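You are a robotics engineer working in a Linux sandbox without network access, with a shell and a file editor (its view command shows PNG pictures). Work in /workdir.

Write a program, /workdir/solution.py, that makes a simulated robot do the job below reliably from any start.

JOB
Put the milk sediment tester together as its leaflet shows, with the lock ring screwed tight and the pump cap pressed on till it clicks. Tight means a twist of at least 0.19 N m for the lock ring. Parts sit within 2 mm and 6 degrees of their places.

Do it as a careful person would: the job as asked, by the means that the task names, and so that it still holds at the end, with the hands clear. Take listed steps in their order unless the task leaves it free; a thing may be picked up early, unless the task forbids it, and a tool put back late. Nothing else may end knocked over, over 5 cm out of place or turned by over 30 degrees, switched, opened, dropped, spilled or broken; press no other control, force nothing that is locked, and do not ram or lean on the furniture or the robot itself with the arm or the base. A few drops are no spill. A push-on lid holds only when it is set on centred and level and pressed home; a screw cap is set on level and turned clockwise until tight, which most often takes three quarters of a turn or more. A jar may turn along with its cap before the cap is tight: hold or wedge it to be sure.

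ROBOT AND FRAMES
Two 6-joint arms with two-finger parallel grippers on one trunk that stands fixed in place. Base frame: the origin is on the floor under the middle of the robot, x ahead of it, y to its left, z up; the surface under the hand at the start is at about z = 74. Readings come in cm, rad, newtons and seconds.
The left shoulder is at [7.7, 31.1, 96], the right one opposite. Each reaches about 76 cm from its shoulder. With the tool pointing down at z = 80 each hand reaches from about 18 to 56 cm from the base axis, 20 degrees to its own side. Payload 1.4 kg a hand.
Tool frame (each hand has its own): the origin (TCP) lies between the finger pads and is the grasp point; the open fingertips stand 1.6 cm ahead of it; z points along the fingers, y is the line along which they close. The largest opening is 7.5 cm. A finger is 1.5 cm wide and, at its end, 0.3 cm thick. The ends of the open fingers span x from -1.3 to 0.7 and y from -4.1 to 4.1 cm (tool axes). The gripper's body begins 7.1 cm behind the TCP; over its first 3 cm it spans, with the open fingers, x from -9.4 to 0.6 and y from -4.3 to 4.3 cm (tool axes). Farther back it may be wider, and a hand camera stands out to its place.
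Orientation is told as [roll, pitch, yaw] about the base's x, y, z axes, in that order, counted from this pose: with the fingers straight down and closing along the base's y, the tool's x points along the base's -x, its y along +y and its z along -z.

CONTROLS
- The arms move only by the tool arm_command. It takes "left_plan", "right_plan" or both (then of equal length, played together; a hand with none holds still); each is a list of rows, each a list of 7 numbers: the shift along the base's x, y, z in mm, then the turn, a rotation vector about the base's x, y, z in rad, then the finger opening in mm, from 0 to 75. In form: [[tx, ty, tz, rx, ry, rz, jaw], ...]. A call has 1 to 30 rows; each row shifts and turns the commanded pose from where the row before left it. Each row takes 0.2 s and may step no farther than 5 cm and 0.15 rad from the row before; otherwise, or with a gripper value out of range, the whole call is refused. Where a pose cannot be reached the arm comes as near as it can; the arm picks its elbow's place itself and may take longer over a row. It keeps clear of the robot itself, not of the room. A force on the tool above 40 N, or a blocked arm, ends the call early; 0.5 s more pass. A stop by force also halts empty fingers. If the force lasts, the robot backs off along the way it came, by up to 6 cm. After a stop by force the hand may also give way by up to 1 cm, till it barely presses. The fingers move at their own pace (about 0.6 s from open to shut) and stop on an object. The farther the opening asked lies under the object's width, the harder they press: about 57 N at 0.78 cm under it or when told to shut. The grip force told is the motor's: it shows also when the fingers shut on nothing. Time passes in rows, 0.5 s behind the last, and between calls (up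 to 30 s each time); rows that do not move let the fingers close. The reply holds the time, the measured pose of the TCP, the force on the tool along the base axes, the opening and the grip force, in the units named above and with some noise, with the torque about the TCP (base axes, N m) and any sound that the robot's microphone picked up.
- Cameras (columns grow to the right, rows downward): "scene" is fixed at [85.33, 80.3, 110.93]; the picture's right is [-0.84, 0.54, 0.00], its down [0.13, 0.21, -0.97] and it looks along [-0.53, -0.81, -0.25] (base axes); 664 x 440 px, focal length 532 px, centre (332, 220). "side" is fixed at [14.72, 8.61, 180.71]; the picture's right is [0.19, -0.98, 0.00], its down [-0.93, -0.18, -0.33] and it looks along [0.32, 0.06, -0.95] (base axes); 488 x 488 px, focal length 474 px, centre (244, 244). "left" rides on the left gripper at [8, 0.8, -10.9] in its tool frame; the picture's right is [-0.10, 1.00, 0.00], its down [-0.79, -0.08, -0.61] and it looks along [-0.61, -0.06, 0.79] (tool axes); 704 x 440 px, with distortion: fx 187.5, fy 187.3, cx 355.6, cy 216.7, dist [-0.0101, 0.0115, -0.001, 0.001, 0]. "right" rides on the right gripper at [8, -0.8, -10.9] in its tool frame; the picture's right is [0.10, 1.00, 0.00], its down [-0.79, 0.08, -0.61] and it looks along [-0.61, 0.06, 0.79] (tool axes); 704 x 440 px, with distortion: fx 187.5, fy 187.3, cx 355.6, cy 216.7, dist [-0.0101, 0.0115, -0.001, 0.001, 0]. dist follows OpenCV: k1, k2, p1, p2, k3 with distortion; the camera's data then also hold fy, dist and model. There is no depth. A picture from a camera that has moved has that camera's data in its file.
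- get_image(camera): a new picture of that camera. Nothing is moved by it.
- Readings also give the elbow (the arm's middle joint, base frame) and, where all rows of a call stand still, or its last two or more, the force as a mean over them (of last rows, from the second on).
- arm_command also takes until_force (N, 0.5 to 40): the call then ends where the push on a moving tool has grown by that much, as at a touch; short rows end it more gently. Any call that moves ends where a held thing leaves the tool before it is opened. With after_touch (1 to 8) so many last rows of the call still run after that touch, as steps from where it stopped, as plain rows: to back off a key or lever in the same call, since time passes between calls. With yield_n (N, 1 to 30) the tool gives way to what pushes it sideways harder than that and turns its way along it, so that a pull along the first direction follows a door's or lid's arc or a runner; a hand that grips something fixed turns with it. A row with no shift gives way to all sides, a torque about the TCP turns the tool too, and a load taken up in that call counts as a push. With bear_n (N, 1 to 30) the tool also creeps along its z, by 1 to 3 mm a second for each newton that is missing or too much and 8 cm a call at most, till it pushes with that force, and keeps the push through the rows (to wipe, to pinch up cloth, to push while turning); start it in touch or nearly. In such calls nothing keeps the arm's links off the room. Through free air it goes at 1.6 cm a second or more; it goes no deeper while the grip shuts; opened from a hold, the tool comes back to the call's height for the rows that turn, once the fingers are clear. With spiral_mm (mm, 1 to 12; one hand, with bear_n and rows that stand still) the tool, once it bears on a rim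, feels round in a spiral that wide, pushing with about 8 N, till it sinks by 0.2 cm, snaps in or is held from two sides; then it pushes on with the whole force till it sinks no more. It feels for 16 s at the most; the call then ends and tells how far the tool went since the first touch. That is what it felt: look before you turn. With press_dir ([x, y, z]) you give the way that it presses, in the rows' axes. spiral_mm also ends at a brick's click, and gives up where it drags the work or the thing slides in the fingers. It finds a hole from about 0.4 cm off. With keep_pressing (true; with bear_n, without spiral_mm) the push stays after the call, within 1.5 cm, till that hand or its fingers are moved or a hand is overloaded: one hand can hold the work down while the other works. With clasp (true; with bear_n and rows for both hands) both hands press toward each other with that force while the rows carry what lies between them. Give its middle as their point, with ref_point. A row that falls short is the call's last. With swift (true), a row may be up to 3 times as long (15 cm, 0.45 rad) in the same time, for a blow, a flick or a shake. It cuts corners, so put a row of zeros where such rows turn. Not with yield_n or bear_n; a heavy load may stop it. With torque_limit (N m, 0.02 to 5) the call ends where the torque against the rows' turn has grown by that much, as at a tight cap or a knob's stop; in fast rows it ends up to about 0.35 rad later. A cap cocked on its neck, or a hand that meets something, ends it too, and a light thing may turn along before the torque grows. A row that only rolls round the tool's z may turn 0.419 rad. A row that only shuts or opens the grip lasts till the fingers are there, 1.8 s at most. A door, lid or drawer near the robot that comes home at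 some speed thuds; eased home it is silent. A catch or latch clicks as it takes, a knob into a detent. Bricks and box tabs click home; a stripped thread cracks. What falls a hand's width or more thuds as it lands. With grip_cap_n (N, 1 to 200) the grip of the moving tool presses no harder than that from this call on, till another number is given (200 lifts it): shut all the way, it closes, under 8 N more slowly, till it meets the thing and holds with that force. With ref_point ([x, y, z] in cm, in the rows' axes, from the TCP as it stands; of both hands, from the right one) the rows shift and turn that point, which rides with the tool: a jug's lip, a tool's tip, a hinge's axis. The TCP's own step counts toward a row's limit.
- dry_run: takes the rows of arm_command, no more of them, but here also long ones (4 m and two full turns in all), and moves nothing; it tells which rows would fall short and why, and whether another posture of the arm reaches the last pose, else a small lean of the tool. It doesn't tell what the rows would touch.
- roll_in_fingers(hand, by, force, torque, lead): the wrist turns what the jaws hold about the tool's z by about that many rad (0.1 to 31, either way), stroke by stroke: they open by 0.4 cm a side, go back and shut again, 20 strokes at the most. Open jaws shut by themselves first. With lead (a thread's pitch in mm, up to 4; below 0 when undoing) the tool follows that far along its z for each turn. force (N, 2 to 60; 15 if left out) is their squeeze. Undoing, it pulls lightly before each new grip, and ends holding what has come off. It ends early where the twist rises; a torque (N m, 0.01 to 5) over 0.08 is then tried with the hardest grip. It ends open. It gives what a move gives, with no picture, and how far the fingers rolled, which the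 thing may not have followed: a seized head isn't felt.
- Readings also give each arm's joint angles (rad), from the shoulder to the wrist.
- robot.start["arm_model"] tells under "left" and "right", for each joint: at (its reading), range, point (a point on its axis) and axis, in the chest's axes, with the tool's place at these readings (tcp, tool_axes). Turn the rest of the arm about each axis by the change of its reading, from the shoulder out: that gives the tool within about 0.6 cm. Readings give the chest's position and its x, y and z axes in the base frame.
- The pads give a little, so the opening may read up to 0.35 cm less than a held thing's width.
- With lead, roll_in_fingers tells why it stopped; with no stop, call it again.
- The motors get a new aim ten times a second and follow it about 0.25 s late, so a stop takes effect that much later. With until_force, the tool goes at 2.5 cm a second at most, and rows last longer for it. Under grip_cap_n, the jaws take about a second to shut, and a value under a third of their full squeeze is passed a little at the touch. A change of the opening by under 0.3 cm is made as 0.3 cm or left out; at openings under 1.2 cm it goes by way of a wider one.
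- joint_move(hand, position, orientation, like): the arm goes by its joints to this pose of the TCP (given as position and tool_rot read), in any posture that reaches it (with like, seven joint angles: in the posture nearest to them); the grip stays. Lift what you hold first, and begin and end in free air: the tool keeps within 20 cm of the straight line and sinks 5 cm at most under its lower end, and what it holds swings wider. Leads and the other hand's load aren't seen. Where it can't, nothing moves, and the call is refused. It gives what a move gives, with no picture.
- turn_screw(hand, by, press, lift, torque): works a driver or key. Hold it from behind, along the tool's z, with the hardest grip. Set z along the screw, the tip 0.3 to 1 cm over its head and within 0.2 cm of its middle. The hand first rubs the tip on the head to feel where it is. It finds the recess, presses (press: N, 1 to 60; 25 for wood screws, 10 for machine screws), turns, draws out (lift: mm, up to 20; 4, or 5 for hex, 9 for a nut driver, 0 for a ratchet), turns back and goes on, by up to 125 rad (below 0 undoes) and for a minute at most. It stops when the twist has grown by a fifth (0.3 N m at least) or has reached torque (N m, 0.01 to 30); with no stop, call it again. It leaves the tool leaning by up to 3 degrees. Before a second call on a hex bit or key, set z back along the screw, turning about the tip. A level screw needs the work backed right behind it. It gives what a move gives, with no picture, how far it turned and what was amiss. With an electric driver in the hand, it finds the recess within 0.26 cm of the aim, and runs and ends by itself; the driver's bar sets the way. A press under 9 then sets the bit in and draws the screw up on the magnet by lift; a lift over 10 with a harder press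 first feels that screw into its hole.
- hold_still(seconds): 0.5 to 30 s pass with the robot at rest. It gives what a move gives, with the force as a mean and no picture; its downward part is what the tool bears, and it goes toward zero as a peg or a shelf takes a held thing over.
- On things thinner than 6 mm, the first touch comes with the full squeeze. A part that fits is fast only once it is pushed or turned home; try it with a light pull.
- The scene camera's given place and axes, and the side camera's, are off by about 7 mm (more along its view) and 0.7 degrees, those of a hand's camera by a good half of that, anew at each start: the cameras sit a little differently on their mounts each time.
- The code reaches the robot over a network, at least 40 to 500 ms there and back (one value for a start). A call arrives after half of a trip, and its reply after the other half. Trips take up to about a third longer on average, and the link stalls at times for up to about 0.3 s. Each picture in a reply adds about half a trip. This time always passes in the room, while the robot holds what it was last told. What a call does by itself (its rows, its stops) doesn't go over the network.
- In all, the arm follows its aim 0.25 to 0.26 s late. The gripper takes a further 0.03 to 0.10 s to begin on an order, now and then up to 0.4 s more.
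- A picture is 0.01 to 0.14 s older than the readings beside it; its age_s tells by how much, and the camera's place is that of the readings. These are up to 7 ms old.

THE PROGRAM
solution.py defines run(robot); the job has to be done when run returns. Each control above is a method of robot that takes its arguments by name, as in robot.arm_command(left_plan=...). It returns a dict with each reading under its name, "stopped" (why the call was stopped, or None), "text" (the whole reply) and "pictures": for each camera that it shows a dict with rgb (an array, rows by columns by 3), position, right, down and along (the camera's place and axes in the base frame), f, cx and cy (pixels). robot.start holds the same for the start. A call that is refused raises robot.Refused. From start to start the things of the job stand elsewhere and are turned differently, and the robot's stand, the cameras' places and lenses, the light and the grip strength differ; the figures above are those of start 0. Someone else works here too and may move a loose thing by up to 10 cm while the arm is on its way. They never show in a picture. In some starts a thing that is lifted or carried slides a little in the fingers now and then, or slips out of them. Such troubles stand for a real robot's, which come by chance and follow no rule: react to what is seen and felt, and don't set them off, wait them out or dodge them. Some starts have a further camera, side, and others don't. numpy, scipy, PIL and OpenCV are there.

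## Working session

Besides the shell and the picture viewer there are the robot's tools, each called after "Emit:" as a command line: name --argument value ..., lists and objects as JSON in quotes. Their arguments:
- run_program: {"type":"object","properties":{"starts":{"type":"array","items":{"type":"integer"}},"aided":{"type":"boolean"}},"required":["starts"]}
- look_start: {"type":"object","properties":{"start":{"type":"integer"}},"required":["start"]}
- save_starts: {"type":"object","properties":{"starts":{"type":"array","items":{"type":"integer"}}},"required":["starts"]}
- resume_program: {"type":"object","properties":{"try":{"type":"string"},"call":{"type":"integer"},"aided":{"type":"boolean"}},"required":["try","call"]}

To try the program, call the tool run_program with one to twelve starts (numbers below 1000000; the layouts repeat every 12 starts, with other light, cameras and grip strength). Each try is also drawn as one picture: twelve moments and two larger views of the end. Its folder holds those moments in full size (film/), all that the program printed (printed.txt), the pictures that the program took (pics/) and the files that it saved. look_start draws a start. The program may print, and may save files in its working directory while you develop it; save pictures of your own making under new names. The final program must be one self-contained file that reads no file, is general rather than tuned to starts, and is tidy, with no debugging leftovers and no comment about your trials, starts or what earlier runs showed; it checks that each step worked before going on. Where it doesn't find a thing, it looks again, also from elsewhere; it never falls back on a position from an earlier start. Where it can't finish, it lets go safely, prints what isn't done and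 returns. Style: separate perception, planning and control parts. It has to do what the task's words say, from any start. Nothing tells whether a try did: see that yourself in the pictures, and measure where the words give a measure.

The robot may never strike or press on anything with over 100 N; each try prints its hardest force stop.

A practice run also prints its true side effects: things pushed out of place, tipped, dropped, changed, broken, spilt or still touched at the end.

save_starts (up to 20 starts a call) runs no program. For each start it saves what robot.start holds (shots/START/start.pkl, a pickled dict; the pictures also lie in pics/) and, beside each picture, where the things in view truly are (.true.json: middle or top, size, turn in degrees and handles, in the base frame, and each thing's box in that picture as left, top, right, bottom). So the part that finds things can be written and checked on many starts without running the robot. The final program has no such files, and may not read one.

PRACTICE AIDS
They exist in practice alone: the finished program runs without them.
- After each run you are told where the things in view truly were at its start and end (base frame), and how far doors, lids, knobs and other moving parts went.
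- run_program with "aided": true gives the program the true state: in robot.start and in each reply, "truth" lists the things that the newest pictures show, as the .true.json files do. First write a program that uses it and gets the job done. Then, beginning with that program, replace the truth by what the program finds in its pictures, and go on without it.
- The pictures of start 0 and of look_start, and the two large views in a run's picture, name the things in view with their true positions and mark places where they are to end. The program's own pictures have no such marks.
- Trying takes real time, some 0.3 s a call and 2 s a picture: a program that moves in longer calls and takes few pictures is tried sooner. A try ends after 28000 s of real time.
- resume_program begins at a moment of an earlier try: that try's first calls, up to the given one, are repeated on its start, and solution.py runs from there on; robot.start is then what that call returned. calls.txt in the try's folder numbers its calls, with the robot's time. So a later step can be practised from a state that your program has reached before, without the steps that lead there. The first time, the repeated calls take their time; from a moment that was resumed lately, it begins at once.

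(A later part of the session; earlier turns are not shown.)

```bash
cd /workdir; cat src/e_find.py src/e_state.py
```

```text
# ======================================================================================
# Perception: finding the foot and the parts
# ======================================================================================

class Colour:
    """A colour as logarithms of red/green, blue/green and brightness, each relative to the bench's."""

    def __init__(self, usual, spread):
        self.usual, self.spread = np.array(usual), np.array(spread)

    def likeness(self, view, X, shaded=False):
        rgb = (view.sample(view.project(X), method=cv2.INTER_LINEAR) + 1) / view.bench_colour
        found = np.log(np.stack([rgb[..., 0] / rgb[..., 1], rgb[..., 2] / rgb[..., 1], rgb.mean(-1)], -1))
        miss = (found - self.usual) / self.spread
        if shaded:
            miss = 0.6 * np.dstack([miss[..., 0], miss[..., 1], miss[..., 2].clip(min=0)])[0]
        return np.exp(-0.125 * (miss ** 2).sum(-1) ** 2)

    def votes(self, views, X, scene=(), shaded=False):
        """How alike the views that see each point find it, from 0 to 1."""
        seen = np.array([view.sees(X, scene) for view in views])
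        return (np.array([self.likeness(view, X, shaded) for view in views]) * seen).sum(0) / (seen.sum(0) + 0.5)


TEAL = Colour((-0.42, 0.14, -0.55), (0.2, 0.08, 0.5))
WHITE = Colour((0.17, 0.09, 0.45), (0.06, 0.05, 0.24))
GLASSY = Colour((0.15, 0.09, 0.3), (0.06, 0.05, 0.3))
CREAM = Colour((0.2, -0.02, 0.53), (0.06, 0.045, 0.18))
BLUE = Colour((-0.45, 0.92, -0.7), (0.45, 0.35, 0.7))
BRASS = Colour((0.32, -1.25, -0.6), (0.17, 0.55, 0.9))
RED = Colour((1.15, -0.1, -0.5), (0.3, 0.2, 0.6))


def spread_axes(tilts, count):
    """Directions at these tilts from upright, count of them for each."""
    tilt, heading = combinations(deg(tilts), np.arange(count) * 2 * np.pi / count)
    return level(heading) * np.sin(tilt)[:, None] + np.outer(np.cos(tilt), UP)


class Part(Body):
    """A loose part of the tester; its pose is None while it is not known."""

    def __init__(self, name, shape, seat, grip, gates, colour, core, clarity, usual_axes=(UP,)):
        super().__init__(shape, None)
        self.name, self.grip, self.gates, self.colour, self.usual_axes = name, grip, gates, colour, usual_axes
        self.seat = seat  # how high over the bench its foot is in the finished tester
        self.core = core  # (r, z) of the circle on which its colour shows best
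        self.clarity = clarity  # the agreement that its edges usually reach
        self.probes = core[0] * level(np.arange(12) * np.pi / 6) + core[1] * UP
        self.symmetric = shape in (SIEVE, SEAL, PAD)
        self.in_hand = None  # its pose in the tool's frame, while it is held
        self.last_seen = None  # where to begin a search for it
        self.to_fasten = shape in (LOCK, CAP)

    @property
    def middle(self):
        return self.pose.apply(UP * self.shape.height / 2)

    def posed(self, core_middle, axis):
        return Body(self.shape, Pose(core_middle - self.core[1] * axis, rot_between(UP, axis)))

    def merit(self, views, body, scene, shaded=False):
        """How well the pictures bear out that the part is this body: about 1 if so, under 0.5 if not."""
        edges = agreement(views, body, scene)[0] / self.clarity
        colour = self.colour.votes(views, body.pose.apply(self.probes), scene, shaded).mean()
        return edges * (1 if self.shape is SIEVE else min(0.3 + 2.5 * colour, 1))  # the sieve mirrors the room

    def matches(self, views, poses, shifts, scene, freedom, shaded=True):
        """Slide and fit the part from each of the poses; gives (merit, pose) for the most promising outcomes."""
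        peaks = []
        for pose in poses:
            score = agreement(views, Body(self.shape, pose), scene, shifts)[0]
            for _ in range(3):
                k = score.argmax()
                peaks.append((score[k], Body(self.shape, pose.shifted(shifts[k]))))
                score[norm(shifts - shifts[k], axis=1) < 0.55] = -1
        bodies = [body for _, body in sorted(peaks, key=first, reverse=True)[:4]]
        for body in bodies:
            fit(views, [body], [body.believe(*freedom)], (3, 2, 1.5), scene)
        return [(self.merit(views, body, scene, shaded), body.pose) for body in bodies]


def parts_in_order():
    """The parts in the order in which the leaflet has them fitted."""
    return [
        Part("drain insert", INSERT, 5.8, Grip(4.48, 8, 0.55, 1.35, 30, 0.3), [Gate(FOOT, NECK_TOP, 1.2)], WHITE, (1.6, 1.8), 0.57),
        Part("sieve disc", SIEVE, 7.7, Grip(3.46, 5, 0.3, 0.5, 30), [Gate(INSERT, 2.3, 0.4)], WHITE, (1, 0.6), 0.6),
        Part("seal ring", SEAL, 8.1, Grip(4.48, 3, 0.55, 0.4, 30), [Gate(SIEVE, 1.0, 0.6)], BLUE, (2.03, 0.7), 0.68),
        Part("filter pad", PAD, 8.7, Grip(3.35, 1, 0.3, 0.05, 25), [Gate(SEAL, 1.4, -0.08)], CREAM, (1, 0.25), 0.85),
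        Part("tester barrel", BARREL, 9.1, Grip(3.7, 10, 0.9, 6, 45, 7), [Gate(SEAL, 1.4, 0.4, 0.1)], GLASSY, (1.8, 0.5), 0.32),
        Part("lock ring", LOCK, 6.05, Grip(5.7, 20, 0.9, 2.9, 57, 2.9),
             [Gate(BARREL, 10, 1.5, 0.2), Gate(BARREL, 10, 1.5, 0.08, 4), Gate(BARREL, 0.8, 1, 0.1), Gate(FOOT, NECK_TOP, 0.35)],
             BRASS, (2.5, 2.5), 0.78),
        Part("pump cap", CAP, 18.0, Grip(4.8, 40, 0.9, 0, 60, 5.9), [Gate(BARREL, 10, 0.95, 0.08)], RED, (1.5, 5.63), 0.62, spread_axes([90], 24)),
    ]


def lowest(body):
    """The height of a turned body's lowest point."""
    rims = np.array([(r, z) for r, *ends in body.shape.drums for z in ends])
    rise = body.pose.axis[2]
    heights = rims[:, 1] * rise - rims[:, 0] * np.sqrt(max(1 - rise ** 2, 0))
    if body.shape.ball:
        heights = np.append(heights, body.shape.ball[1] * rise - body.shape.ball[0])
    return body.pose.p[2] + heights.min()


def surface_points(shape):
    round_it = level(np.arange(10) * np.pi / 5)
    rings = [r * round_it + UP * z for r, z0, z1 in shape.drums for z in np.linspace(z0, z1, 2 + int((z1 - z0) / 2))]
    if shape.ball:
        rings.append(UP * shape.ball[1] + shape.ball[0] * spread_axes([20, 55, 90], 8))
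    return np.vstack(rings)


def colour_spots(views, colour, radius, area, heights, scene, count):
    """The likeliest middles of a circle of this colour. area: (pose, half sizes) of a level rectangle."""
    step, (frame, half) = 0.3, area
    ticks = [np.arange(-h, h + step, step) for h in half]
    flat = frame.apply(np.array(combinations(*ticks, [0.0])).T) * (1, 1, 0)
    seen = np.array([view.sees(flat + UP * np.mean(heights)) for view in views])
    r = step * np.hypot(*np.meshgrid(*[np.arange(-18, 19)] * 2))
    circle, round_it = (np.exp(-0.5 * ((r - at) / 0.3) ** 2) for at in (radius, radius + 1.7))
    spots = []
    for z in heights:
        X = flat + UP * z
        votes = (np.array([colour.likeness(view, X) for view in views]) * seen).sum(0) / (seen.sum(0) + 1)
        merit = cv2.filter2D((votes ** 2).reshape(len(ticks[0]), -1), -1, circle / circle.sum() - 1.5 * round_it / round_it.sum())
        peaks = np.flatnonzero((merit >= cv2.dilate(merit, np.ones((5, 5)))) & (merit > 0.003))
        spots += [(merit.flat[k], X[k]) for k in peaks]
    chosen = []
    for _, spot in sorted(spots, key=first, reverse=True):
        if len(chosen) < count and all(norm(spot - other) > 1.8 for other in chosen) and all(b.gap(spot) > 0.1 for b in scene):
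            chosen.append(spot)
    return chosen


def best_views(views, point, scene, count):
    """The views that show the surroundings of a point largest and clearest."""
    X = point + lattice(1.5, 1.5)
    worth = np.array([view.sees(X, scene).mean() ** 2 / norm(view.pose.p - point) for view in views])
    return [views[k] for k in np.argsort(-worth)[:count] if worth[k] > 0]


def slide_to_best(views, bodies, shifts, scene=()):
    """Move each body by the shift at which the pictures agree most with it; gives the best bodies first."""
    scores = []
    for body in bodies:
        score = agreement(views, body, scene, shifts)[0]
        body.pose = body.pose.shifted(shifts[score.argmax()])
        scores.append(score.max())
    return [bodies[k] for k in np.argsort(scores)[::-1]]


def find_foot(views):
    """The tester's foot and its tray, or None."""
    flat = np.eye(3)[:2]
    for spot in colour_spots(views, TEAL, 3.2, (Pose((52, 0, 0)), (26, 40)), [BENCH + 3.5], (), 4):
        near = best_views(views, spot, (), 8)
        turns = heading_of(spot) + deg(np.arange(-90, 90, 5))
        guesses = [Body(FOOT, Pose((*spot[:2], BENCH), axis_rot(2, turn))) for turn in turns]
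        guesses = slide_to_best(near, guesses, lattice(2.1, 0.3, flat))[:3]
        for foot in guesses:
            fit(near, [foot], [foot.believe(1, (0.01, 0.01, 0.1))], (4, 3, 2))
        foot = max(guesses, key=lambda guess: agreement(near, guess)[0])
        if agreement(near, foot)[0] > 0.4:
            sides = [Body(TRAY, foot.pose @ Pose(R=axis_rot(2, turn)) @ TRAY_BESIDE_FOOT) for turn in (0, np.pi)]
            tray = slide_to_best(views, sides, lattice(2.1, 0.3, flat), [foot])[0]
            fit(views, [tray], [tray.believe(1, (0.01, 0.01, 0.1))], (3, 2), [foot])
            foot.pose = foot.pose @ Pose(R=axis_rot(2, np.pi * sides.index(tray)))
            return foot, tray
    return None


def find_leaflet(points, foot):
    """The board that leans behind the foot, from spots on its print, with the space behind it. Or None."""
    P = foot.pose.local(points)
    P = P[(P[:, 0] > 6) & (P[:, 0] < 45) & (np.abs(P[:, 1]) < 45) & (P[:, 2] > 1) & (P[:, 2] < 32)]
    turns, leans = combinations(deg(np.arange(-30, 31, 1.5)), deg(np.arange(0, 50, 1.5)))
    axes = axis_rot(2, turns) @ axis_rot(1, leans)
    counts = np.array([np.convolve(np.histogram(P @ R[:, 0], 250, (0, 50))[0], np.ones(3), "same") for R in axes])
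    k, depth = np.unravel_index(counts.argmax(), counts.shape)
    on = P @ axes[k]
    on = on[np.abs(on[:, 0] - 0.2 * (depth + 0.5)) < 0.5]
    if len(on) < 30:
        return None
    left, right = np.percentile(on[:, 1], (2, 98))
    depth = np.median(on[:, 0])
    board = Block((8, max(right - left + 6, 2 * LEAFLET_WIDTH - (right - left) - 6), 32), 0.1, 0)
    return Body(board, foot.pose @ Pose(R=axes[k]) @ Pose((depth + 4, (left + right) / 2, depth * np.tan(leans[k]) - 1)))


def find_part(part, views, area, scene, hints=(), heights=()):
    """Search the area for the part, first in its usual attitude and then in any. Gives (merit, pose)."""
    anyhow = np.vstack([UP, spread_axes([25], 6), spread_axes([48, 68, 90], 12)])
    if not part.symmetric:
        anyhow = np.vstack([anyhow, -anyhow[:-12]])
    usual = -lowest(part.posed(np.zeros(3), part.usual_axes[0]))
    spots = colour_spots(views, part.colour, part.core[0], area, BENCH + np.array([usual, 2.5, *heights]), scene, 8)
    solids = [thing for thing in scene if thing.shape is FOOT or thing.shape not in [gate.mate for gate in part.gates]]

    def possible(pose):
        body = Body(part.shape, pose)
        return lowest(body) > BENCH - 0.5 and all(thing.gap(pose.apply(UP * part.shape.height / 2)) > 0 for thing in solids)

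    best = 0, None
    for axes, tried in ((part.usual_axes, spots), (anyhow, [*hints, *spots[:3]])):
        for spot in tried:
            near = best_views(views, spot, scene, 6)
            poses = [part.posed(spot, axis).pose for axis in axes if near]
            found = part.matches(near, poses, lattice(1.05, 0.35), scene, (1, 0.15), shaded=False)
            best = max([best, *(match for match in found if possible(match[1]))], key=first)
            if best[0] > 0.8:
                return best
    return best


# ======================================================================================
# Perception: keeping track of the work place
# ======================================================================================

class WorkPlace:
    """What is known of the bench, kept up to date from the hands' pictures."""
    RESTS = BENCH + np.array([0, 0.68, 0.83, 2.2, 4.41])  # heights of what a loose part may lie on
    SURE = 0.75  # the merit from which a part counts as found

    def __init__(self):
        self.parts, self.stack = parts_in_order(), []
        self.foot = self.tray = self.leaflet = None

    @property
    def things(self):
        return [self.foot, self.tray, *(part for part in self.parts if part.pose is not None)]

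    @property
    def area(self):
        return self.foot.pose @ Pose((-2, 0, 0)), (20, 38)

    @property
    def next_part(self):
        """The part that is to be fitted or fastened next; None when the tester is complete."""
        return next((part for part in self.parts if part not in self.stack or part.to_fasten), None)

    def others(self, part):
        return [thing for thing in self.things if thing is not part]

    def thing(self, shape):
        return next(thing for thing in self.things if thing.shape is shape)

    def seat_of(self, part):
        return self.foot.pose.shifted(UP * part.seat)

    def middle_of(self, gate):
        """The point to aim at: the middle of the gate, moved within its play toward the tester's axis."""
        middle = self.thing(gate.mate).pose.apply(UP * gate.height)
        inward = (self.foot.pose.p - middle) * (1, 1, 0)
        return middle + unit(inward) * min(0.6 * norm(inward), 0.6 * gate.play)

    def calibrate(self, views):
        """Learn the arms' errors from what the views share, and find the foot, its tray and the leaflet."""
        errors = list({id(view.errors): view.errors for view in views}.values())
        matches = [m for m in (Matches(a, b, 0.25) for a, b in itertools.combinations(views, 2)) if len(m) >= 12]
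        for _ in range(8):
            solve_step([*views, *errors], [*matches, *views])
        found = find_foot(views)
        if found is None:
            return False
        for body in found:
            body.believe((5, 5, 0.02), (0.001, 0.001, 0.1), Pose((*body.pose.p[:2], BENCH), axis_rot(2, heading_of(body.pose.R[:, 0]))))
        fit(views, found, [*views, *errors, *found], (3, 2, 2, 1.5), factors=[*matches, *views])
        for one in errors:
            one.keep()
        self.foot, self.tray = found
        self.leaflet = find_leaflet(np.vstack([m.points() for m in matches]), self.foot)
        return True

    def register(self, views, free=(), reaches=(3, 2, 1.5), learn=False):
        """Refine the views by the foot and what stands on it, together with the free bodies."""
        errors = [view.errors for view in views if learn]
        fixed = [body for body in (self.foot, self.tray, *self.stack) if body not in free]
        fit(views, [*fixed, *free], [*views, *errors, *free], reaches, self.things, views)
        for one in errors:
            one.keep()
        for view in views:
            view.errors.note_play(view)

    def search(self, part, views):
        """Look for a part all over the work place. Gives the best match, which it takes if that is sure."""
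        scene = [thing for thing in (*self.others(part), self.leaflet) if thing is not None]
        hints, heights = [], []
        if part.last_seen is not None:
            hints, heights = [part.last_seen], [5.2, part.seat + part.core[1]]
        elif part.shape is SIEVE:
            hints = self.tray.pose.apply([(x, 0, 2.2) for x in (0, 2, -2, 3.5, -3.5)])
        merit, pose = find_part(part, views, self.area, scene, hints, heights)
        part.pose = pose if merit > self.SURE else None
        return merit, pose

    def lose(self, part):
        """Note that a part is not where it was thought to be, nor is anything that stood on it."""
        for lost in self.stack[self.stack.index(part):] if part in self.stack else [part]:
            lost.last_seen, lost.pose = lost.middle, None
        self.stack = [member for member in self.stack if member.pose is not None]

    def presence(self, part, view):
        """How clearly a view shows a part about where it is thought to be; None if the view can't tell."""
        scene = self.others(part)
        if norm(view.pose.p - part.middle) > 35 or view.sees(part.pose.apply(surface_points(part.shape)), scene).mean() < 0.8:
            return None
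        return agreement([view], part, scene, lattice(0.6, 0.15))[0].max() / part.clarity

    def expect_at_rest(self, part):
        """Take as the prior of a loose part that it lies flat on something, where it nearly does."""
        plumb = np.sign(part.pose.axis[2]) * UP
        flat = angle_between(part.pose.axis, plumb) < deg(9)
        pose = part.pose.turned(rot_between(part.pose.axis, plumb), part.middle) if flat else part.pose
        drops = lowest(Body(part.shape, pose)) - self.RESTS
        drop = drops[np.abs(drops).argmin()] if np.abs(drops).min() < 0.5 else 0
        return part.believe((0.5, 0.5, 0.03 if drop and flat else 0.1), 0.004 if flat else 0.04, pose.shifted(-drop * UP))

    def track(self, part, views, reach=0.6, learn=False):
        """Follow up a loose part near where it was; tells whether it is there."""
        before, scene = part.pose, self.others(part)
        self.register(views, reaches=(4, 2))
        shifts = (lattice(reach, 0.15, np.eye(3)[:2]) + lattice(0.3, 0.15, [UP])[:, None]).reshape(-1, 3)
        found = part.matches(views, [part.pose], shifts, scene, (0.3, 0.01))
        part.pose = max(found, key=lambda match: match[0] - 0.1 * norm(match[1].p - before.p))[1]
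        if part.symmetric and part.pose.axis[2] < -0.3:
            part.pose = part.pose.turned(rot(np.pi * part.pose.R[:, 0]), part.middle)
        self.register(views, [self.expect_at_rest(part)], learn=learn)
        if part.merit(views, part, scene, shaded=True) > 0.5:
            return True
        part.pose = before
        return False

    def track_held(self, part, views):
        """Measure a held part and the top of the stack; the first view is that of the hand that holds it."""
        scene = self.others(part)
        part.pose = views[0].tool @ part.in_hand
        self.register(views, reaches=(4, 2))
        tool = views[0].tool
        part.pose = tool @ part.in_hand
        merit = part.merit(views, part, scene, shaded=True)
        slid = False
        if merit < 0.8:
            swung = [part.pose.turned(rot(angle * tool.R[:, 1]), tool.apply(UP)) for angle in deg([0, 8, -8, 17, -17, 28, -28])]
            better, pose = max(part.matches(views, swung, lattice(1.4, 0.2, tool.R.T[::2]), scene, (0.15, 0.04)), key=first)
            slid = better > merit + 0.15
            part.pose = pose if slid else part.pose
        if slid or len(views) > 1:
            self.register(views, [part.believe(0.15, 0.03), *self.stack[-4:]])
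            part.in_hand = views[0].tool.inverse @ part.pose
        return part.merit(views, part, scene, shaded=True)

    def add_to_stack(self, part):
        """Take it that a part sits level on the stack, about where it was measured."""
        offset = (part.pose.p - self.seat_of(part).p) * (1, 1, part.shape in (LOCK, CAP))
        part.pose = self.seat_of(part).shifted(offset)
        self.stack.append(part.believe((0.03, 0.03, 0.01), 0.008 if part.shape is BARREL else 0.002))

    def inspect(self, part, views):
        """Measure a part that was let go on the stack; gives the merit of the best match."""
        scene, part.pose = self.others(part), None
        self.register(views, reaches=(4, 2))
        poses = [Pose(self.seat_of(part).p + 0.5 * UP, rot_between(UP, axis)) for axis in (UP, *spread_axes([12], 6))]
        shifts = (lattice(0.3, 0.15, np.eye(3)[:2]) + lattice(0.6, 0.15, [UP])[:, None]).reshape(-1, 3)
        merit, part.pose = max(part.matches(views, poses, shifts, scene, (0.15, 0.05)), key=first)
        self.register(views, [part.believe(0.15, 0.03), *self.stack[-4:]], (2, 1.5))
        return merit

    def fault_of(self, part):
        """What is wrong with the way a part sits on the stack, if anything."""
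        offset = part.pose.p - self.seat_of(part).p
        if offset[2] > {LOCK: 0.85, CAP: 0.4}.get(part.shape, 0.15) or angle_between(part.pose.axis, UP) > deg(4.5):
            return "it does not sit properly"
        if norm(offset[:2]) > {PAD: 0.3, BARREL: 0.22, LOCK: 0.22, CAP: 0.35}.get(part.shape, 0.16):
            return "it is off centre"
        return None
```

```bash
cd /workdir; cat src/f_plan.py
```

```text
# ======================================================================================
# Planning: clearances, routes, grasps and viewpoints
# ======================================================================================

def box_body(frame, low, high):
    low, high = np.array(low, float), np.array(high, float)
    return Body(Block(high - low, 0.1, 0), frame @ Pose((*(low + high)[:2] / 2, low[2])))


TRUNK = box_body(Pose(), (-30, -50, 0), (12, 50, 91))


def obstacles(place, but=None):
    """The known things, and the room that is left to whatever stands beside and behind the work place."""
    if place.foot is None:
        return [TRUNK]
    frame = place.foot.pose
    beside = [((-40, 39, 0), (40, 99, 10)), ((-40, -99, 0), (40, -39, 10)), ((-40, -99, 0), (40, -50, 35)),
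              ((15, 33, 0), (60, 99, 28)), ((15, -99, 0), (60, -33, 28))]
    spout = box_body(frame, (4, -1, 1.8), (6.6, 1, 3.6))
    behind = place.leaflet or box_body(frame, (12, -33, 0), (60, 33, 28))
    return [TRUNK, spout, behind, *(box_body(frame, *box) for box in beside), *place.others(but)]


class ArmBulk:
    """An arm as an obstacle for the other one, with the berth that the robot itself keeps."""
    HAND = np.array([(-1, 0, -1, 4), (-3.5, 0, -6, 6), (-4.4, 0, -12, 5.5), (-4.4, 0, -17, 4.5), (2.5, 0, -11, 3), (8.5, 0, -11.8, 2.5)])
    BERTH = 1.5

    def __init__(self, hand, joints):
        tools = hand.errors.tool(np.atleast_2d(joints))
        links, radii = hand.arm.link_spheres(np.atleast_2d(joints) + hand.errors.values[:6])
        self.middles = np.concatenate([tools.apply(self.HAND[:, :3]), links], 1).reshape(-1, 3)
        self.radii = np.tile(np.r_[self.HAND[:, 3], radii], len(links)) + self.BERTH

    def gap(self, X):
        return (cdist(X.reshape(-1, 3), self.middles) - self.radii).min(1).reshape(X.shape[:-1])


class Space:
    """The room that an arm has, with its fingers at one opening and perhaps a part in them."""

    def __init__(self, hand, obstacles, opening, load=None, floor=BENCH):
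        self.arm, self.errors, self.obstacles, self.floor = hand.arm, hand.errors, obstacles, floor
        self.spheres = Gripper(opening).spheres
        if load is not None:
            self.spheres = np.vstack([self.spheres, np.pad(load.in_hand.apply(surface_points(load.shape)), ((0, 0), (0, 1)))])

    def gaps(self, q):
        """For each row of joint angles, the gap at each sphere of the hand and the arm."""
        links, radii = self.arm.link_spheres(q + self.errors.values[:6])
        X = np.concatenate([self.errors.tool(q).apply(self.spheres[:, :3]), links], 1)
        return np.min([X[..., 2] - self.floor, *(body.gap(X) for body in self.obstacles)], 0) - np.r_[self.spheres[:, 3], radii]

    def clearance(self, q):
        return self.gaps(q).min(1)

    def span(self, a, b):
        """About how far the hand travels between two sets of joint angles."""
        return norm((a - b) * (45, 45, 35, 25, 20, 10), axis=-1)


def plan_route(space, start, goal):
    """Joint angles to pass, in straight lines, on a short way to the goal that is as clear as can be had."""
    for margin, growth in ((2.0, 0.15), (1.5, 0.06), (0.7, 0.0)):
        route = route_with(space, start, goal, margin, growth)
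        if route is not None:
            return route
    raise Failure("there is no clear way for the arm")


def route_with(space, start, goal, margin, growth):
    """A route that keeps the margin, or near its ends gains clearance at this rate; None if there is none."""
    ends = space.errors.tool(np.array([start, goal]))
    rise, back, end = combinations([0, 3, 7, 13, 20], [0, 3, 7, 13], [0, 1])
    vias = ends[end].shifted(np.outer(rise, UP) + back[:, None] * unit((space.arm.base - ends.p[end]) * (1, 1, 0)))
    swivel, reach, tilt = combinations(np.linspace(start[0], goal[0], 3), [24, 34], deg([10, 40]))
    homes = Pose(space.arm.base + reach[:, None] * level(swivel) + UP * (BENCH + 26), tool_axes(swivel, tilt))
    nodes = np.vstack([space.errors.readings_for(vias[rise + back > 0]), space.errors.readings_for(homes)])
    nodes = np.vstack([start, goal, nodes[space.arm.leeway(nodes) > deg(2)]])
    at_ends = space.clearance(nodes[:2]) - 0.2

    def clear(q):
        growing = [gap + growth * space.span(q, at) for gap, at in zip(at_ends, nodes)]
        return space.clearance(q) >= np.minimum(margin, np.minimum(*growing))

    nodes = nodes[clear(nodes)]
    costs, checked = space.span(nodes[:, None], nodes) + 4, set()
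    while True:
        lengths, before = dijkstra(costs, indices=0, return_predecessors=True)
        if not np.isfinite(lengths[1]):
            return None
        path = [1]
        while path[0]:
            path.insert(0, before[path[0]])
        legs = [leg for leg in zip(path, path[1:]) if leg not in checked]
        if not legs:
            return nodes[path[1:]]
        for a, b in legs:
            checked.add((a, b))
            if not clear(np.linspace(nodes[a], nodes[b], 2 + int(costs[a, b] / 1.5))).all():
                costs[a, b] = costs[b, a] = np.inf
                break


def way_out(tool):
    """The direction in which open fingers leave a part."""
    return unit(UP - tool.axis)


def access(tools, rise):
    """Shifts from a tool's pose at a part along the ways in and out: with open fingers, and up with the part."""
    return [0 * UP, 3 * way_out(tools), 6 * way_out(tools), *np.outer(np.linspace(3, rise, 1 + int(rise / 5)), UP)]


def awkwardness(space, tools, shifts, allowance=0.15):
    """How ill each pose suits the arm, counting the poses shifted from it too; infinite if it won't do."""
    q = np.array([space.errors.readings_for(tools.shifted(shift)) for shift in shifts])
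    leeway = space.arm.leeway(q).min(0)
    cost = 3 * (1 - leeway / deg(16)).clip(min=0) ** 2 + 0.5 * (q[0, :, 4] - np.pi / 2) ** 2 + 0.15 * q[0, :, 5] ** 2
    cost[(leeway < deg(3)) | (tools.apply(space.spheres[:, :3])[..., 2].min(1) < space.floor - allowance)] = np.inf
    tips = np.flatnonzero(space.spheres[:, 2] > -0.5)
    near, far = np.full((2, len(cost)), 9.0)
    for stage in q:
        rows = np.flatnonzero(np.isfinite(cost))
        gaps = space.gaps(stage[rows])
        near[rows] = np.minimum(near[rows], gaps[:, tips].min(1))
        far[rows] = np.minimum(far[rows], np.delete(gaps, tips, 1).min(1))
        cost[np.minimum(near, far) < -allowance] = np.inf
    return cost + 6 * (0.25 - near).clip(min=0) + 3 * (1 - far / 1.2).clip(min=0) ** 2


class Holds:
    """The ways to hold a part: tool poses in its frame, by kind (rows) and by azimuth (columns)."""
    ANGLES = deg([-90, -75, -60, -45, -30, -20, -10, 0, 10, 20, 25, 30, 35, 40, 45, 50, 53, 56, 59, 62, 66, 70, 75, 80, 90])
    INVERTED_ANGLES = deg([-78, -66, -55, -45, -35, 0, 20, 30, 40, 50, 56, 66, 78])
    AZIMUTHS = deg(np.arange(0, 360, 10))

    def __init__(self, part):
        grip, shape = part.grip, part.shape
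        self.opening = min(grip.width + 1.5, 7.5)
        tools, angles = [self.tools_at(self.ANGLES, grip.depth, grip.low)], [self.ANGLES]
        if grip.low_inverted is not None:
            inverted = Pose(UP * shape.height, axis_rot(0, np.pi))
            tools.append(inverted @ self.tools_at(self.INVERTED_ANGLES, grip.depth, grip.low_inverted))
            angles.append(np.pi - self.INVERTED_ANGLES)
        self.tools = Pose(np.concatenate([t.p for t in tools]), np.concatenate([t.R for t in tools]))
        spheres = Gripper(self.opening).spheres
        room = (shape.gap(self.tools[:, 0].apply(spheres[:, :3])) - spheres[:, 3]).min(1)
        self.costs = np.where(room > 0, ((np.concatenate(angles) - deg(grip.angle)) / deg(25)) ** 2, np.inf)

    @classmethod
    def tools_at(cls, angles, depth, low, azimuths=None):
        azimuths = cls.AZIMUTHS if azimuths is None else azimuths
        angle, azimuth = np.meshgrid(angles, azimuths, indexing="ij")
        inset = np.where(angle > 0, np.maximum(depth, 0.6 * np.cos(angle) ** 2), 0.6)
        point = Gripper.CORNER - inset[..., None] * (1, 0, 0) - (0, 0, depth)
        height = low + depth * np.cos(angle) + inset * np.abs(np.sin(angle))
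        R = tool_axes(azimuth, angle)
        return Pose(height[..., None] * UP - times(R, point), R)

    def rate(self, space, pose, rise, kinds=None):
        """The awkwardness of each hold with the part at this pose, where it must also move up by rise."""
        costs = np.full(self.tools.p.shape[:2], np.inf)
        kinds = np.isfinite(self.costs if kinds is None else self.costs + kinds)
        tools = pose @ self.tools[kinds]
        tools = Pose(tools.p.reshape(-1, 3), tools.R.reshape(-1, 3, 3))
        costs[kinds] = (awkwardness(space, tools, access(tools, rise)) + 4 * tools.R[:, 2, 1] ** 2).reshape(-1, len(self.AZIMUTHS))
        return costs


@dataclasses.dataclass
class Transfer:
    """One carry of a part: by which hand, how held, and to its seat or else to a stage."""
    hand: object
    opening: float
    hold: Pose
    stage: Pose


def entry_rise(place, part):
    """How far over its seat a part begins its way down."""
    gate = part.gates[0]
    return place.thing(gate.mate).pose.p[2] + gate.height + 2.5 - place.seat_of(part).p[2]


def crowding(hand, tools):
    """A cost for tool poses at the tester that leave the other hand no good view from the side."""
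    wanted = heading_of(tools.p - hand.arm.base) - hand.side * deg(15)
    return 2 * wrapped(heading_of(tools.R[..., 1]) - np.pi / 2 - wanted) ** 2


def plan_transfer(place, part, hands):
    """The best way to take a part to its seat or, if there is none, to a spot from which there is."""
    holds, seat = Holds(part), place.seat_of(part)
    spaces = [Space(hand, obstacles(place, but=part), holds.opening) for hand in hands]
    picks = np.array([holds.rate(space, part.pose, 3) for space in spaces])
    seats = np.array([holds.rate(space, seat, entry_rise(place, part)) for space in spaces])
    for hand, costs in zip(hands, seats):
        costs += crowding(hand, (seat @ holds.tools))

    def best(starts, ends, stage=None):
        costs = starts.min(2) + ends.min(2) + holds.costs * (1 if stage is None else 0.1)
        h, kind = np.unravel_index(costs.argmin(), costs.shape)
        return costs[h, kind], Transfer(hands[h], holds.opening, holds.tools[kind, starts[h, kind].argmin()], stage)

    if not np.isfinite(seats.min()):
        raise Failure("no hand can reach its seat")
    cost, transfer = best(picks, seats)
    cost -= seats.min()
    if cost > 6:
        useful = np.minimum(picks.min(2), seats.min(2))
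        for stage in stages(place, part, hands):
            there = np.array([holds.rate(space, stage, 3, kinds) for space, kinds in zip(spaces, useful)])
            cost_there, staging = best(picks, there, stage)
            total = 0.5 * cost_there + best(there, seats)[0] - seats.min() + 4 + 0.02 * norm(stage.p - part.pose.p)
            if total < cost:
                cost, transfer = total, staging
    if not np.isfinite(cost):
        raise Failure("there is no way to take hold of it")
    return transfer


def plan_setting(space, hand, part, goals, rise):
    """The tool pose that best sets a held part at one of the goals, turned anyhow about its own axis."""
    spins = Pose(np.zeros((72, 3)), axis_rot(2, deg(np.arange(0, 360, 5))))
    options = [goal @ spins @ part.in_hand.inverse for goal in goals]
    tools = Pose(np.vstack([o.p for o in options]), np.vstack([o.R for o in options]))
    costs = awkwardness(space, tools, access(tools, rise), 0.35) + 4 * tools.R[:, 2, 1] ** 2 + crowding(hand, tools)
    if not np.isfinite(costs.min()):
        raise Failure("it can't be set down as it is held")
    return tools[costs.argmin()]


def free_spots(place, part):
    """Spots on the bench with room for the part and a hand round it, the roomiest first."""
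    spots = place.foot.pose.apply(np.array(combinations(np.arange(-14, 3, 2), np.arange(-26, 27, 2), [0])).T)
    room = np.min([body.gap(spots + UP * z) for body in obstacles(place, but=part) for z in (0.3, 2.5)], 0)
    order = np.argsort(-np.minimum(room, 9) + 0.05 * norm(spots - part.pose.p, axis=1))
    return spots[order][room[order] > part.shape.radius + 2]


def stages(place, part, hands):
    """Poses in which the part could be laid down for a new hold."""
    spots = free_spots(place, part)
    for hand in hands:
        near = spots[np.abs(norm((spots - hand.arm.base)[:, :2], axis=1) - 36) < 6]
        for spot in near[:1]:
            radial = heading_of(spot - hand.arm.base)
            for axis in (UP, *level(radial + deg([0, 45, -45, 90, -90, 180]))):
                if axis[2] or part.shape.height > 2:
                    body = Body(part.shape, Pose(spot - 0.5 * part.shape.height * axis, rot_between(UP, axis)))
                    yield body.pose.shifted(UP * (BENCH - lowest(body)))


def plan_viewpoint(space, probe, targets, scene, distances, elevations, across=None):
    """Joint angles from which the hand's camera sees the targets well; if asked, at right angles to a heading."""
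    azimuth, elevation, distance, pan, dip = combinations(deg(np.arange(-135, 136, 15)), deg(elevations), distances,
                                                          deg([-40, -20, 0, 20, 40]), deg([12, 26]))
    eyes = targets.mean(0) + distance[:, None] * (np.outer(np.sin(elevation), UP) - np.cos(elevation)[:, None] * level(azimuth))
    R = tool_axes(azimuth + pan, np.pi / 2 - elevation - dip)
    tools = Pose(eyes - R @ space.errors.mount.p, R)
    q = space.errors.readings_for(tools)
    leeway = space.arm.leeway(q)
    cost = 0.12 * distance + 2 * np.abs(elevation - deg(elevations[0])) + (1 - leeway / deg(15)).clip(min=0) ** 2 + 0.3 * (q[:, 4] - np.pi / 2) ** 2
    if across is not None:
        cost += 3 * np.cos(azimuth - across) ** 2
    order = np.argsort(cost)
    order = order[leeway[order] > deg(4)]
    order = order[space.clearance(q[order]) > 1.5][:40]
    if not len(order):
        raise Failure("there is no place to look from")
    for k in order:
        probe.pose = tools[k] @ space.errors.mount
        cost[k] += 4 * (1 - probe.sees(targets, scene).mean())
    return q[order[cost[order].argmin()]]


def plan_strokes(place, ring, hands):
    """The hand for screwing the ring, and its poses along a stroke with the ring at z = 0."""
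    headings, best = deg(np.arange(130, -131, -5)), (np.inf,)
    for hand, tilt in itertools.product(hands, deg([63, 66, 69])):
        space = Space(hand, obstacles(place, but=ring), 7.5)
        tools = Holds.tools_at([tilt], 0.9, 2.7, headings)[0].shifted(place.foot.pose.p)
        costs = awkwardness(space, tools.shifted(UP * ring.seat), [0 * UP, UP])
        for count in (21, 17, 13, 9):
            worst = np.lib.stride_tricks.sliding_window_view(costs, count).max(1)
            k = worst.argmin()
            best = min(best, (worst[k] + 40 / count, hand, tools[k:k + count]), key=first)
    if not np.isfinite(best[0]):
        raise Failure("there is no room to turn it")
    return best[1:]


def plan_press(place, cap, hands):
    """The hold on the cap with which a push down asks least of the soft wrist."""
    holds, best = Holds(cap), (np.inf,)
    for hand in hands:
        costs = holds.rate(Space(hand, obstacles(place, but=cap), holds.opening), cap.pose, 3)
        for index in zip(*np.nonzero(np.isfinite(costs[:len(Holds.ANGLES)]) & (Holds.ANGLES[:, None] > deg(28)))):
            q = hand.errors.readings_for(cap.pose @ holds.tools[index])
            levers = hand.arm.jacobian(q + hand.errors.values[:6], cap.pose.p)[2]
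            cost = costs[index] + 0.5 * np.abs(levers[3:]).max()
            best = min(best, (cost, Transfer(hand, holds.opening, holds.tools[index], None)), key=first)
    if not np.isfinite(best[0]):
        raise Failure("there is no way to take hold of it")
    return best[1]
```

```bash
cd /workdir; cat src/g_control.py; cat w/hooks.py
```

```text
# ======================================================================================
# Control: the robot's hands
# ======================================================================================

STILL = np.zeros(6)


class Link:
    """The line to the robot. It keeps the latest readings and what has been heard."""

    def __init__(self, robot):
        self.robot, self.readings, self.sounds = robot, robot.start, []

    def call(self, name, **arguments):
        try:
            reply = getattr(self.robot, name)(**arguments)
        except self.robot.Refused as refusal:
            raise Failure(f"the robot refused {name}: {refusal}") from None
        self.sounds += [line for line in reply["text"].splitlines() if line.startswith("heard")]
        if "left_position" in reply:
            self.readings = reply
        return reply

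    def rest(self, seconds=0.5):
        self.call("hold_still", seconds=seconds)

    def tool(self, name):
        roll, pitch, yaw = self.readings[name + "_tool_rot"]
        return Pose(self.readings[name + "_position"], tool_axes(yaw, -pitch, roll))


def paced(arm, curve, speed):
    """Joint angles for the rows of a move along a curve that starts and ends gently; speed is in cm a row."""
    curve = np.vstack([np.linspace(a, b, 6, endpoint=False) for a, b in zip(curve, curve[1:])] + [curve[-1]])
    tools = arm.forward(curve)
    steps = np.array([tools[k + 1].minus(tools[k]) for k in range(len(curve) - 1)])
    effort = np.maximum(norm(steps[:, :3], axis=1) / speed, norm(steps[:, 3:], axis=1) / min(0.11, 0.06 * speed))
    effort = np.r_[0, np.cumsum(effort + 1e-9)]
    n = int(np.ceil(effort[-1])) + (2 if effort[-1] > 2 else 0)
    pace = np.minimum(np.minimum(np.arange(n) + 1, n - np.arange(n)), 3)
    at = np.r_[0, np.cumsum(pace)] / pace.sum() * effort[-1]
    return np.stack([np.interp(at, effort, joint) for joint in curve.T], 1)


class Hand:
    """One arm with its gripper and camera. Poses are true ones; joints are as the robot reads them."""
    BACKLASH = deg([0.18, 0, 0, 0, 0.2, 0])  # how far a link trails its motor
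    SLIM = 1.5  # the opening at which idle fingers are least in the way

    def __init__(self, link, name):
        start = link.readings
        self.link, self.name, self.side = link, name, 1 if name == "left" else -1
        self.arm = Arm(start["arm_model"][name], np.array(start["chest position"]))
        self.first_shot = start["pictures"][name], link.tool(name), self.opening
        self.stated_mount = link.tool(name).inverse @ View(start["pictures"][name]).pose
        self.errors = ArmErrors(self.arm, self.stated_mount)
        self.jaw, self.slack = 7.5, np.zeros(6)
        self.motors, self.heeded = self.arm.inverse(link.tool(name)), start
        self.other = self.load = None

    def reading(self, what):
        return np.array(self.link.readings[f"{self.name}_{what}"], float)

    @property
    def opening(self):
        return float(self.reading("opening"))

    def heed(self, tool):
        """Take in a new reading of the tool's pose."""
        motors = self.arm.inverse(tool)
        self.slack = (self.slack + motors - self.motors).clip(-self.BACKLASH, self.BACKLASH)
        self.motors, self.heeded = motors, self.link.readings

    @property
    def joints(self):
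        if self.heeded is not self.link.readings:
            self.heed(self.link.tool(self.name))
        return self.motors - self.slack

    @property
    def pose(self):
        return self.errors.tool(self.joints)

    def picture(self):
        picture = self.link.call("get_image", camera=self.name)["pictures"][self.name]
        self.heed(self.link.tool(self.name))
        self.heed(View(picture).pose @ self.stated_mount.inverse)
        return picture

    def view(self, picture=None):
        other = Body(Gripper(self.other.opening), self.other.pose)
        return HandView(picture or self.picture(), self.errors, self.joints, Gripper(self.opening), [other])

    def calibrate_camera(self):
        self.set_jaw(self.SLIM)
        self.errors.mount = camera_mount([self.first_shot, (self.picture(), self.arm.forward(self.motors), self.opening)])

    def command(self, steps, **options):
        """Shift and turn the commanded pose by these steps. Gives the reason of a stop, if there is one."""
        rows = [[*(10 * step[:3]).tolist(), *step[3:].tolist(), 10 * self.jaw] for step in np.array(steps)]
        for k in range(0, len(rows), 30):
            stopped = self.link.call("arm_command", **{self.name + "_plan": rows[k:k + 30]}, **options)["stopped"]
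            if stopped:
                return stopped

    def steps(self, curve, speed):
        poses = self.arm.forward(paced(self.arm, curve, speed))
        return [poses[k + 1].minus(poses[k]) for k in range(len(poses.p) - 1)]

    def run_free(self, steps):
        """Make a move on which nothing should stop the hand, and in which it should keep what it holds."""
        stopped = self.command([*steps, STILL, STILL])
        if self.load is not None and not self.holds(self.load):
            raise Failure("it slipped out of the fingers")
        if stopped:
            raise Failure(f"the {self.name} arm was stopped: {stopped}")

    def move(self, curve, speed=3.0):
        self.run_free(self.steps(np.vstack([self.joints, curve]), speed))

    def glide(self, goal, speed=1.0):
        """Move the tool to a pose in a straight line."""
        start = self.pose
        step = goal.minus(start)
        shares = np.linspace(0, 1, 2 + int(norm(step[:3]) / 2))[1:]
        self.move([self.errors.readings_for(start.stepped(share * step)) for share in shares], speed)

    def settle(self, goal, tolerance):
        """Correct the command, against the joints' friction and sag, until the readings show the tool at the goal."""
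        for _ in range(12):
            miss = goal.minus(self.pose)
            askew = norm(miss[3:]) > 0.014
            if norm(miss[:3]) > 0.8 or norm(miss[3:]) > 0.05:
                self.glide(goal)
            elif askew or (np.abs(miss[:3]) > tolerance).any():
                self.run_free([miss * np.repeat([0.85, askew], 3)])
            else:
                break

    def sink(self, point, rim, depth, play):
        """Lower a point of the tool to depth under the middle of a rim, in short steps that keep it in line.

        It gives up gently at whatever is in the way, and takes its weight off that again.
        """
        lag, waits = 0.0, 0
        for _ in range(40):
            offset = self.pose.apply(point) - rim
            if offset[2] < 0.04 - depth or lag > 0.75:
                break
            wait = 0 < offset[2] < 0.3 and norm(offset[:2]) > play and waits < 5
            step = 0 if wait else min(0.13 + 0.25 * abs(offset[2]), 0.6, offset[2] + depth + 0.06) + 0.3 * lag
            self.run_free([np.r_[-0.65 * offset[:2], -step, 0, 0, 0]])
            sunk = (offset + rim - self.pose.apply(point))[2]
            lag, waits = 0 if sunk > 0.1 else lag + step - sunk, waits + wait
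        if lag > 0.25:
            self.lift(lag)

    def lift(self, height):
        self.run_free([np.r_[UP * height, 0, 0, 0]])

    def await_fingers(self):
        for _ in range(10):
            before = self.opening
            self.link.rest()
            if abs(self.opening - before) < 0.03:
                break

    def set_jaw(self, opening):
        opening = float(min(opening, 7.5))
        if abs(opening - self.jaw) > 0.01:
            options = {"grip_cap_n": 20} if opening < self.jaw else {}
            self.jaw = opening
            self.command([STILL] * 3, **options)
            self.await_fingers()

    def shut(self, force):
        self.jaw = 0.0
        self.command([STILL] * 5, grip_cap_n=force)
        self.await_fingers()

    def twist(self, axis_point):
        """The torque on the tool about an upright axis through this point, in N m."""
        lever = (self.pose.p - axis_point) / 100
        return (self.reading("ft_torque") + np.cross(lever, self.reading("wrist_force")))[2]

    def holds(self, part):
        return -0.45 < self.opening - part.grip.width < 0.35
# development hooks, executed in the namespace of the solution
import pickle as _pk, io as _io, time as _time, os as _os, traceback as _tb
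np.set_printoptions(precision=2,suppress=True,linewidth=200)
_G=globals()
class _P(_pk.Pickler):
    def persistent_id(s,o):
        if isinstance(o,type) and _G.get(o.__name__) is o: return ('g',o.__name__)
        if id(o) in _CONST: return ('g',_CONST[id(o)])
        if isinstance(o,np.ndarray) and o.ndim==3 and o.shape[0]>300:
            return ('pic',_PICS.get(_sig(o))) if o.dtype==np.uint8 else ('drop',0)
        if o is _S.get('robot') and o is not None: return ('robot',0)
    def reducer_override(s,o):
        if isinstance(o,Gripper): return Gripper,(o.half*2,)
        if isinstance(o,View): return _new,(type(o),),{k:v for k,v in o.__dict__.items() if k not in('image','field','features')}
        if type(o).__name__ in _G and _G[type(o).__name__] is type(o): return _new,(type(o),),o.__dict__
        return NotImplemented
def _new(c): return object.__new__(c)
class _U(_pk.Unpickler):
    def persistent_load(s,p):
        if p[0]=='g': return _G[p[1]]
        if p[0]=='pic': return cv2.imread(p[1])[:,:,::-1].copy() if p[1] else None
        if p[0]=='robot': return _S.get('robot')
_CONST={id(v):k for k,v in list(_G.items()) if isinstance(v,(Turned,Group,Colour)) or k=='_new'}
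_PICS={};_S={'truth':{},'calls':0,'n':0}
def _sig(a): return hash(a[::16,::16].tobytes())
def _dumps(o): f=_io.BytesIO();_P(f).dump(o);return f.getvalue()
def _loads(b): return _U(_io.BytesIO(b)).load()
def _log(*a):
    _print('[%d %.0fs]'%(_S['calls'],_S['A'].link.readings['time']),*a,file=_S.setdefault('log',None) or _S.__setitem__('log',open('log.txt','w')) or _S['log'],flush=True)
import builtins as _bi
_print=_bi.print
def _both(*a): _log(*a);_print('[%d]'%_S['calls'],*a,flush=True)
def _err(part):
    t=_S['truth'].get(part.name)
    if t is None or part.pose is None: return ''
    P=_S['A'].place;s=' est-true %s tilt %.0f/%s'%(np.round((part.middle-t['centre']-_S.get('bias',0))*10,1),np.degrees(angle_between(part.pose.axis,UP)),t.get('tilt'))
    return s
def _wrap(cls,name,after=None,snap=False,before=None):
    f=getattr(cls,name)
    def g(self,*a,**k):
        if before: before(self,*a,**k)
        if snap:
            _S['n']+=1;_pk.dump((_S['n'],name,_dumps((self,a,k)),dict(_S['truth'])),_S['snap']);_S['snap'].flush()
        r=f(self,*a,**k)
        if after: after(r,self,*a,**k)
        return r
    setattr(cls,name,g)
def _install_hooks():
    def call(r,link,name,**k):
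        _S['calls']+=1
        for t in r.get('truth') or []: _S['truth'][t['name']]=t
        if name=='get_image':
            c=k['camera'];_os.makedirs('im',exist_ok=True);fn=_os.path.abspath('im/%d_%s.png'%(_S['calls'],c));rgb=r['pictures'][c]['rgb'];cv2.imwrite(fn,rgb[:,:,::-1],[cv2.IMWRITE_PNG_COMPRESSION,1]);_PICS[_sig(rgb)]=fn
        if r.get('stopped'): _log('STOP',r['stopped'][:90])
        for l in r['text'].splitlines():
            if l.startswith('heard'): _log(l)
        _pk.dump((_S['calls'],name,k,{a:b for a,b in r.items() if a not in('pictures','truth','text')}),_S['rec'])
    _wrap(Link,'call',call)
    def off(P,part): return '%s'%np.round((part.pose.p-P.seat_of(part).p)*10,1)
    _wrap(WorkPlace,'calibrate',lambda r,P,v:_log('#%d calibrate'%_S['n'],r and P.foot.pose.p,P.leaflet is not None),True)
    _wrap(WorkPlace,'search',lambda r,P,p,v,*a:_log('#%d search'%_S['n'],p.name,len(v),'%.2f'%r[0],r[1] and r[1].p,_err(p)),True)
    _wrap(WorkPlace,'track',lambda r,P,p,v,*a,**k:_log('#%d track'%_S['n'],p.name,r,'%.2f'%p.merit(v,p,P.others(p),True),_err(p)),True)
    def held(r,P,p,v):
        t=_S['truth'].get(p.name);tr=''
        if t: tr='true off %s'%np.round((np.array(t['centre'])-UP*(p.shape.height/2+p.seat)-_S['foot'](P))*10,1)
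        _log('#%d held'%_S['n'],p.name[:6],'%.2f'%r,'off',off(P,p),'tilt %.1f/%s'%(np.degrees(angle_between(p.pose.axis,UP)),t and t.get('tilt')),tr if len(v)>1 else _err(p),'in hand',p.in_hand.p)
    _wrap(WorkPlace,'track_held',held,True)
    _wrap(WorkPlace,'inspect',held if 0 else lambda r,P,p,v:held(r,P,p,v),True)
    def foot(P):
        c=P.foot.pose.p.copy();c[2]=74
        if abs(heading_of(P.foot.pose.R[:,0]))<0.1: c[:2]=np.round(c[:2])
        return c
    _S['foot']=foot
    def tr(r,*a):
        g=a[1].pose@r.hold;_log('PLAN',a[1].name,r.hand.name,'hd %.0f tilt %.0f'%(np.degrees(heading_of(g.R[:,1]))-90,np.degrees(angle_between(g.axis,-UP))),'stage',r.stage and r.stage.p)
    f=_G['plan_transfer']
    def pt(*a): r=f(*a);tr(r,*a);return r
    _G['plan_transfer']=pt
    _wrap(Hand,'shut',lambda r,h,f:_log('shut',h.name,h.opening,*(['ring %.2f'%(_S['A'].place.parts[5].pose.p[2]-BENCH)] if h.load is None else [])))
    def ck(A):
        part=A.place.next_part;tag='%s%s'%(part.name.split()[0],'F' if part in A.place.stack else '');_log('==== checkpoint',tag)
        open('ck_%d.pkl'%_S['calls'],'wb').write(_pk.dumps((_dumps(A),_S['calls'],_S['truth'],_PICS)))
    _wrap(Assembler,'advance',before=ck)
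    _wrap(Assembler,'wind_up',lambda r,A,h,arc,p,t:_log('wind_up',r,'need %.2f'%t,'got %.2f'%h.twist(p)))
    if '_extra_hooks' in _G: _extra_hooks()
def _run(robot,resume=None):
    _G['print']=_both;_install_hooks();_S.update(robot=robot,snap=open('snaps.pkl','wb'),rec=open('rec.pkl','wb'));t0=_time.time()
    for t in robot.start.get('truth') or []: _S['truth'][t['name']]=t
    if resume:
        b,_S['calls'],tr,pics=_pk.load(open(resume,'rb'));_PICS.update(pics);_S['truth']={**tr,**_S['truth']};A=_loads(b)
        for h in A.hands: _PICS[_sig(h.first_shot[0]['rgb'])]=[v for v in pics.values() if v.endswith('0_%s.png'%h.name)][0]
        fresh={p.name:p for p in parts_in_order()}
        for p in A.place.parts:
            for k in('grip','gates','clarity','core','probes','colour'): setattr(p,k,getattr(fresh[p.name],k))
            p.__dict__.setdefault('to_fasten',p.shape in(LOCK,CAP))
        A.__dict__.setdefault('random',np.random.default_rng(0))
        Assembler.survey=lambda s:None
    else:
        _os.makedirs('im',exist_ok=True)
        for c in HANDS:
            fn=_os.path.abspath('im/0_%s.png'%c);rgb=robot.start['pictures'][c]['rgb'];cv2.imwrite(fn,rgb[:,:,::-1]);_PICS[_sig(rgb)]=fn
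        A=Assembler(robot)
    _S['A']=A
    try: A.run()
    except _Done: pass
    except Exception: _tb.print_exc(file=__import__('sys').stdout)
    if _S['truth'] and A.place.foot is not None:
        _both('TRUE off',*['%s %s'%(p.name[:4],np.round((np.array(_S['truth'][p.name]['centre'])-UP*(p.shape.height/2+p.seat)-_S['foot'](A.place))*10).astype(int)) for p in A.place.parts if p.name in _S['truth']])
    _S['rec'].flush();_both('END real %.0fs cpu %.0fs stack %d'%(_time.time()-t0,_time.process_time(),len(A.place.stack)))
class _Done(BaseException): pass
```

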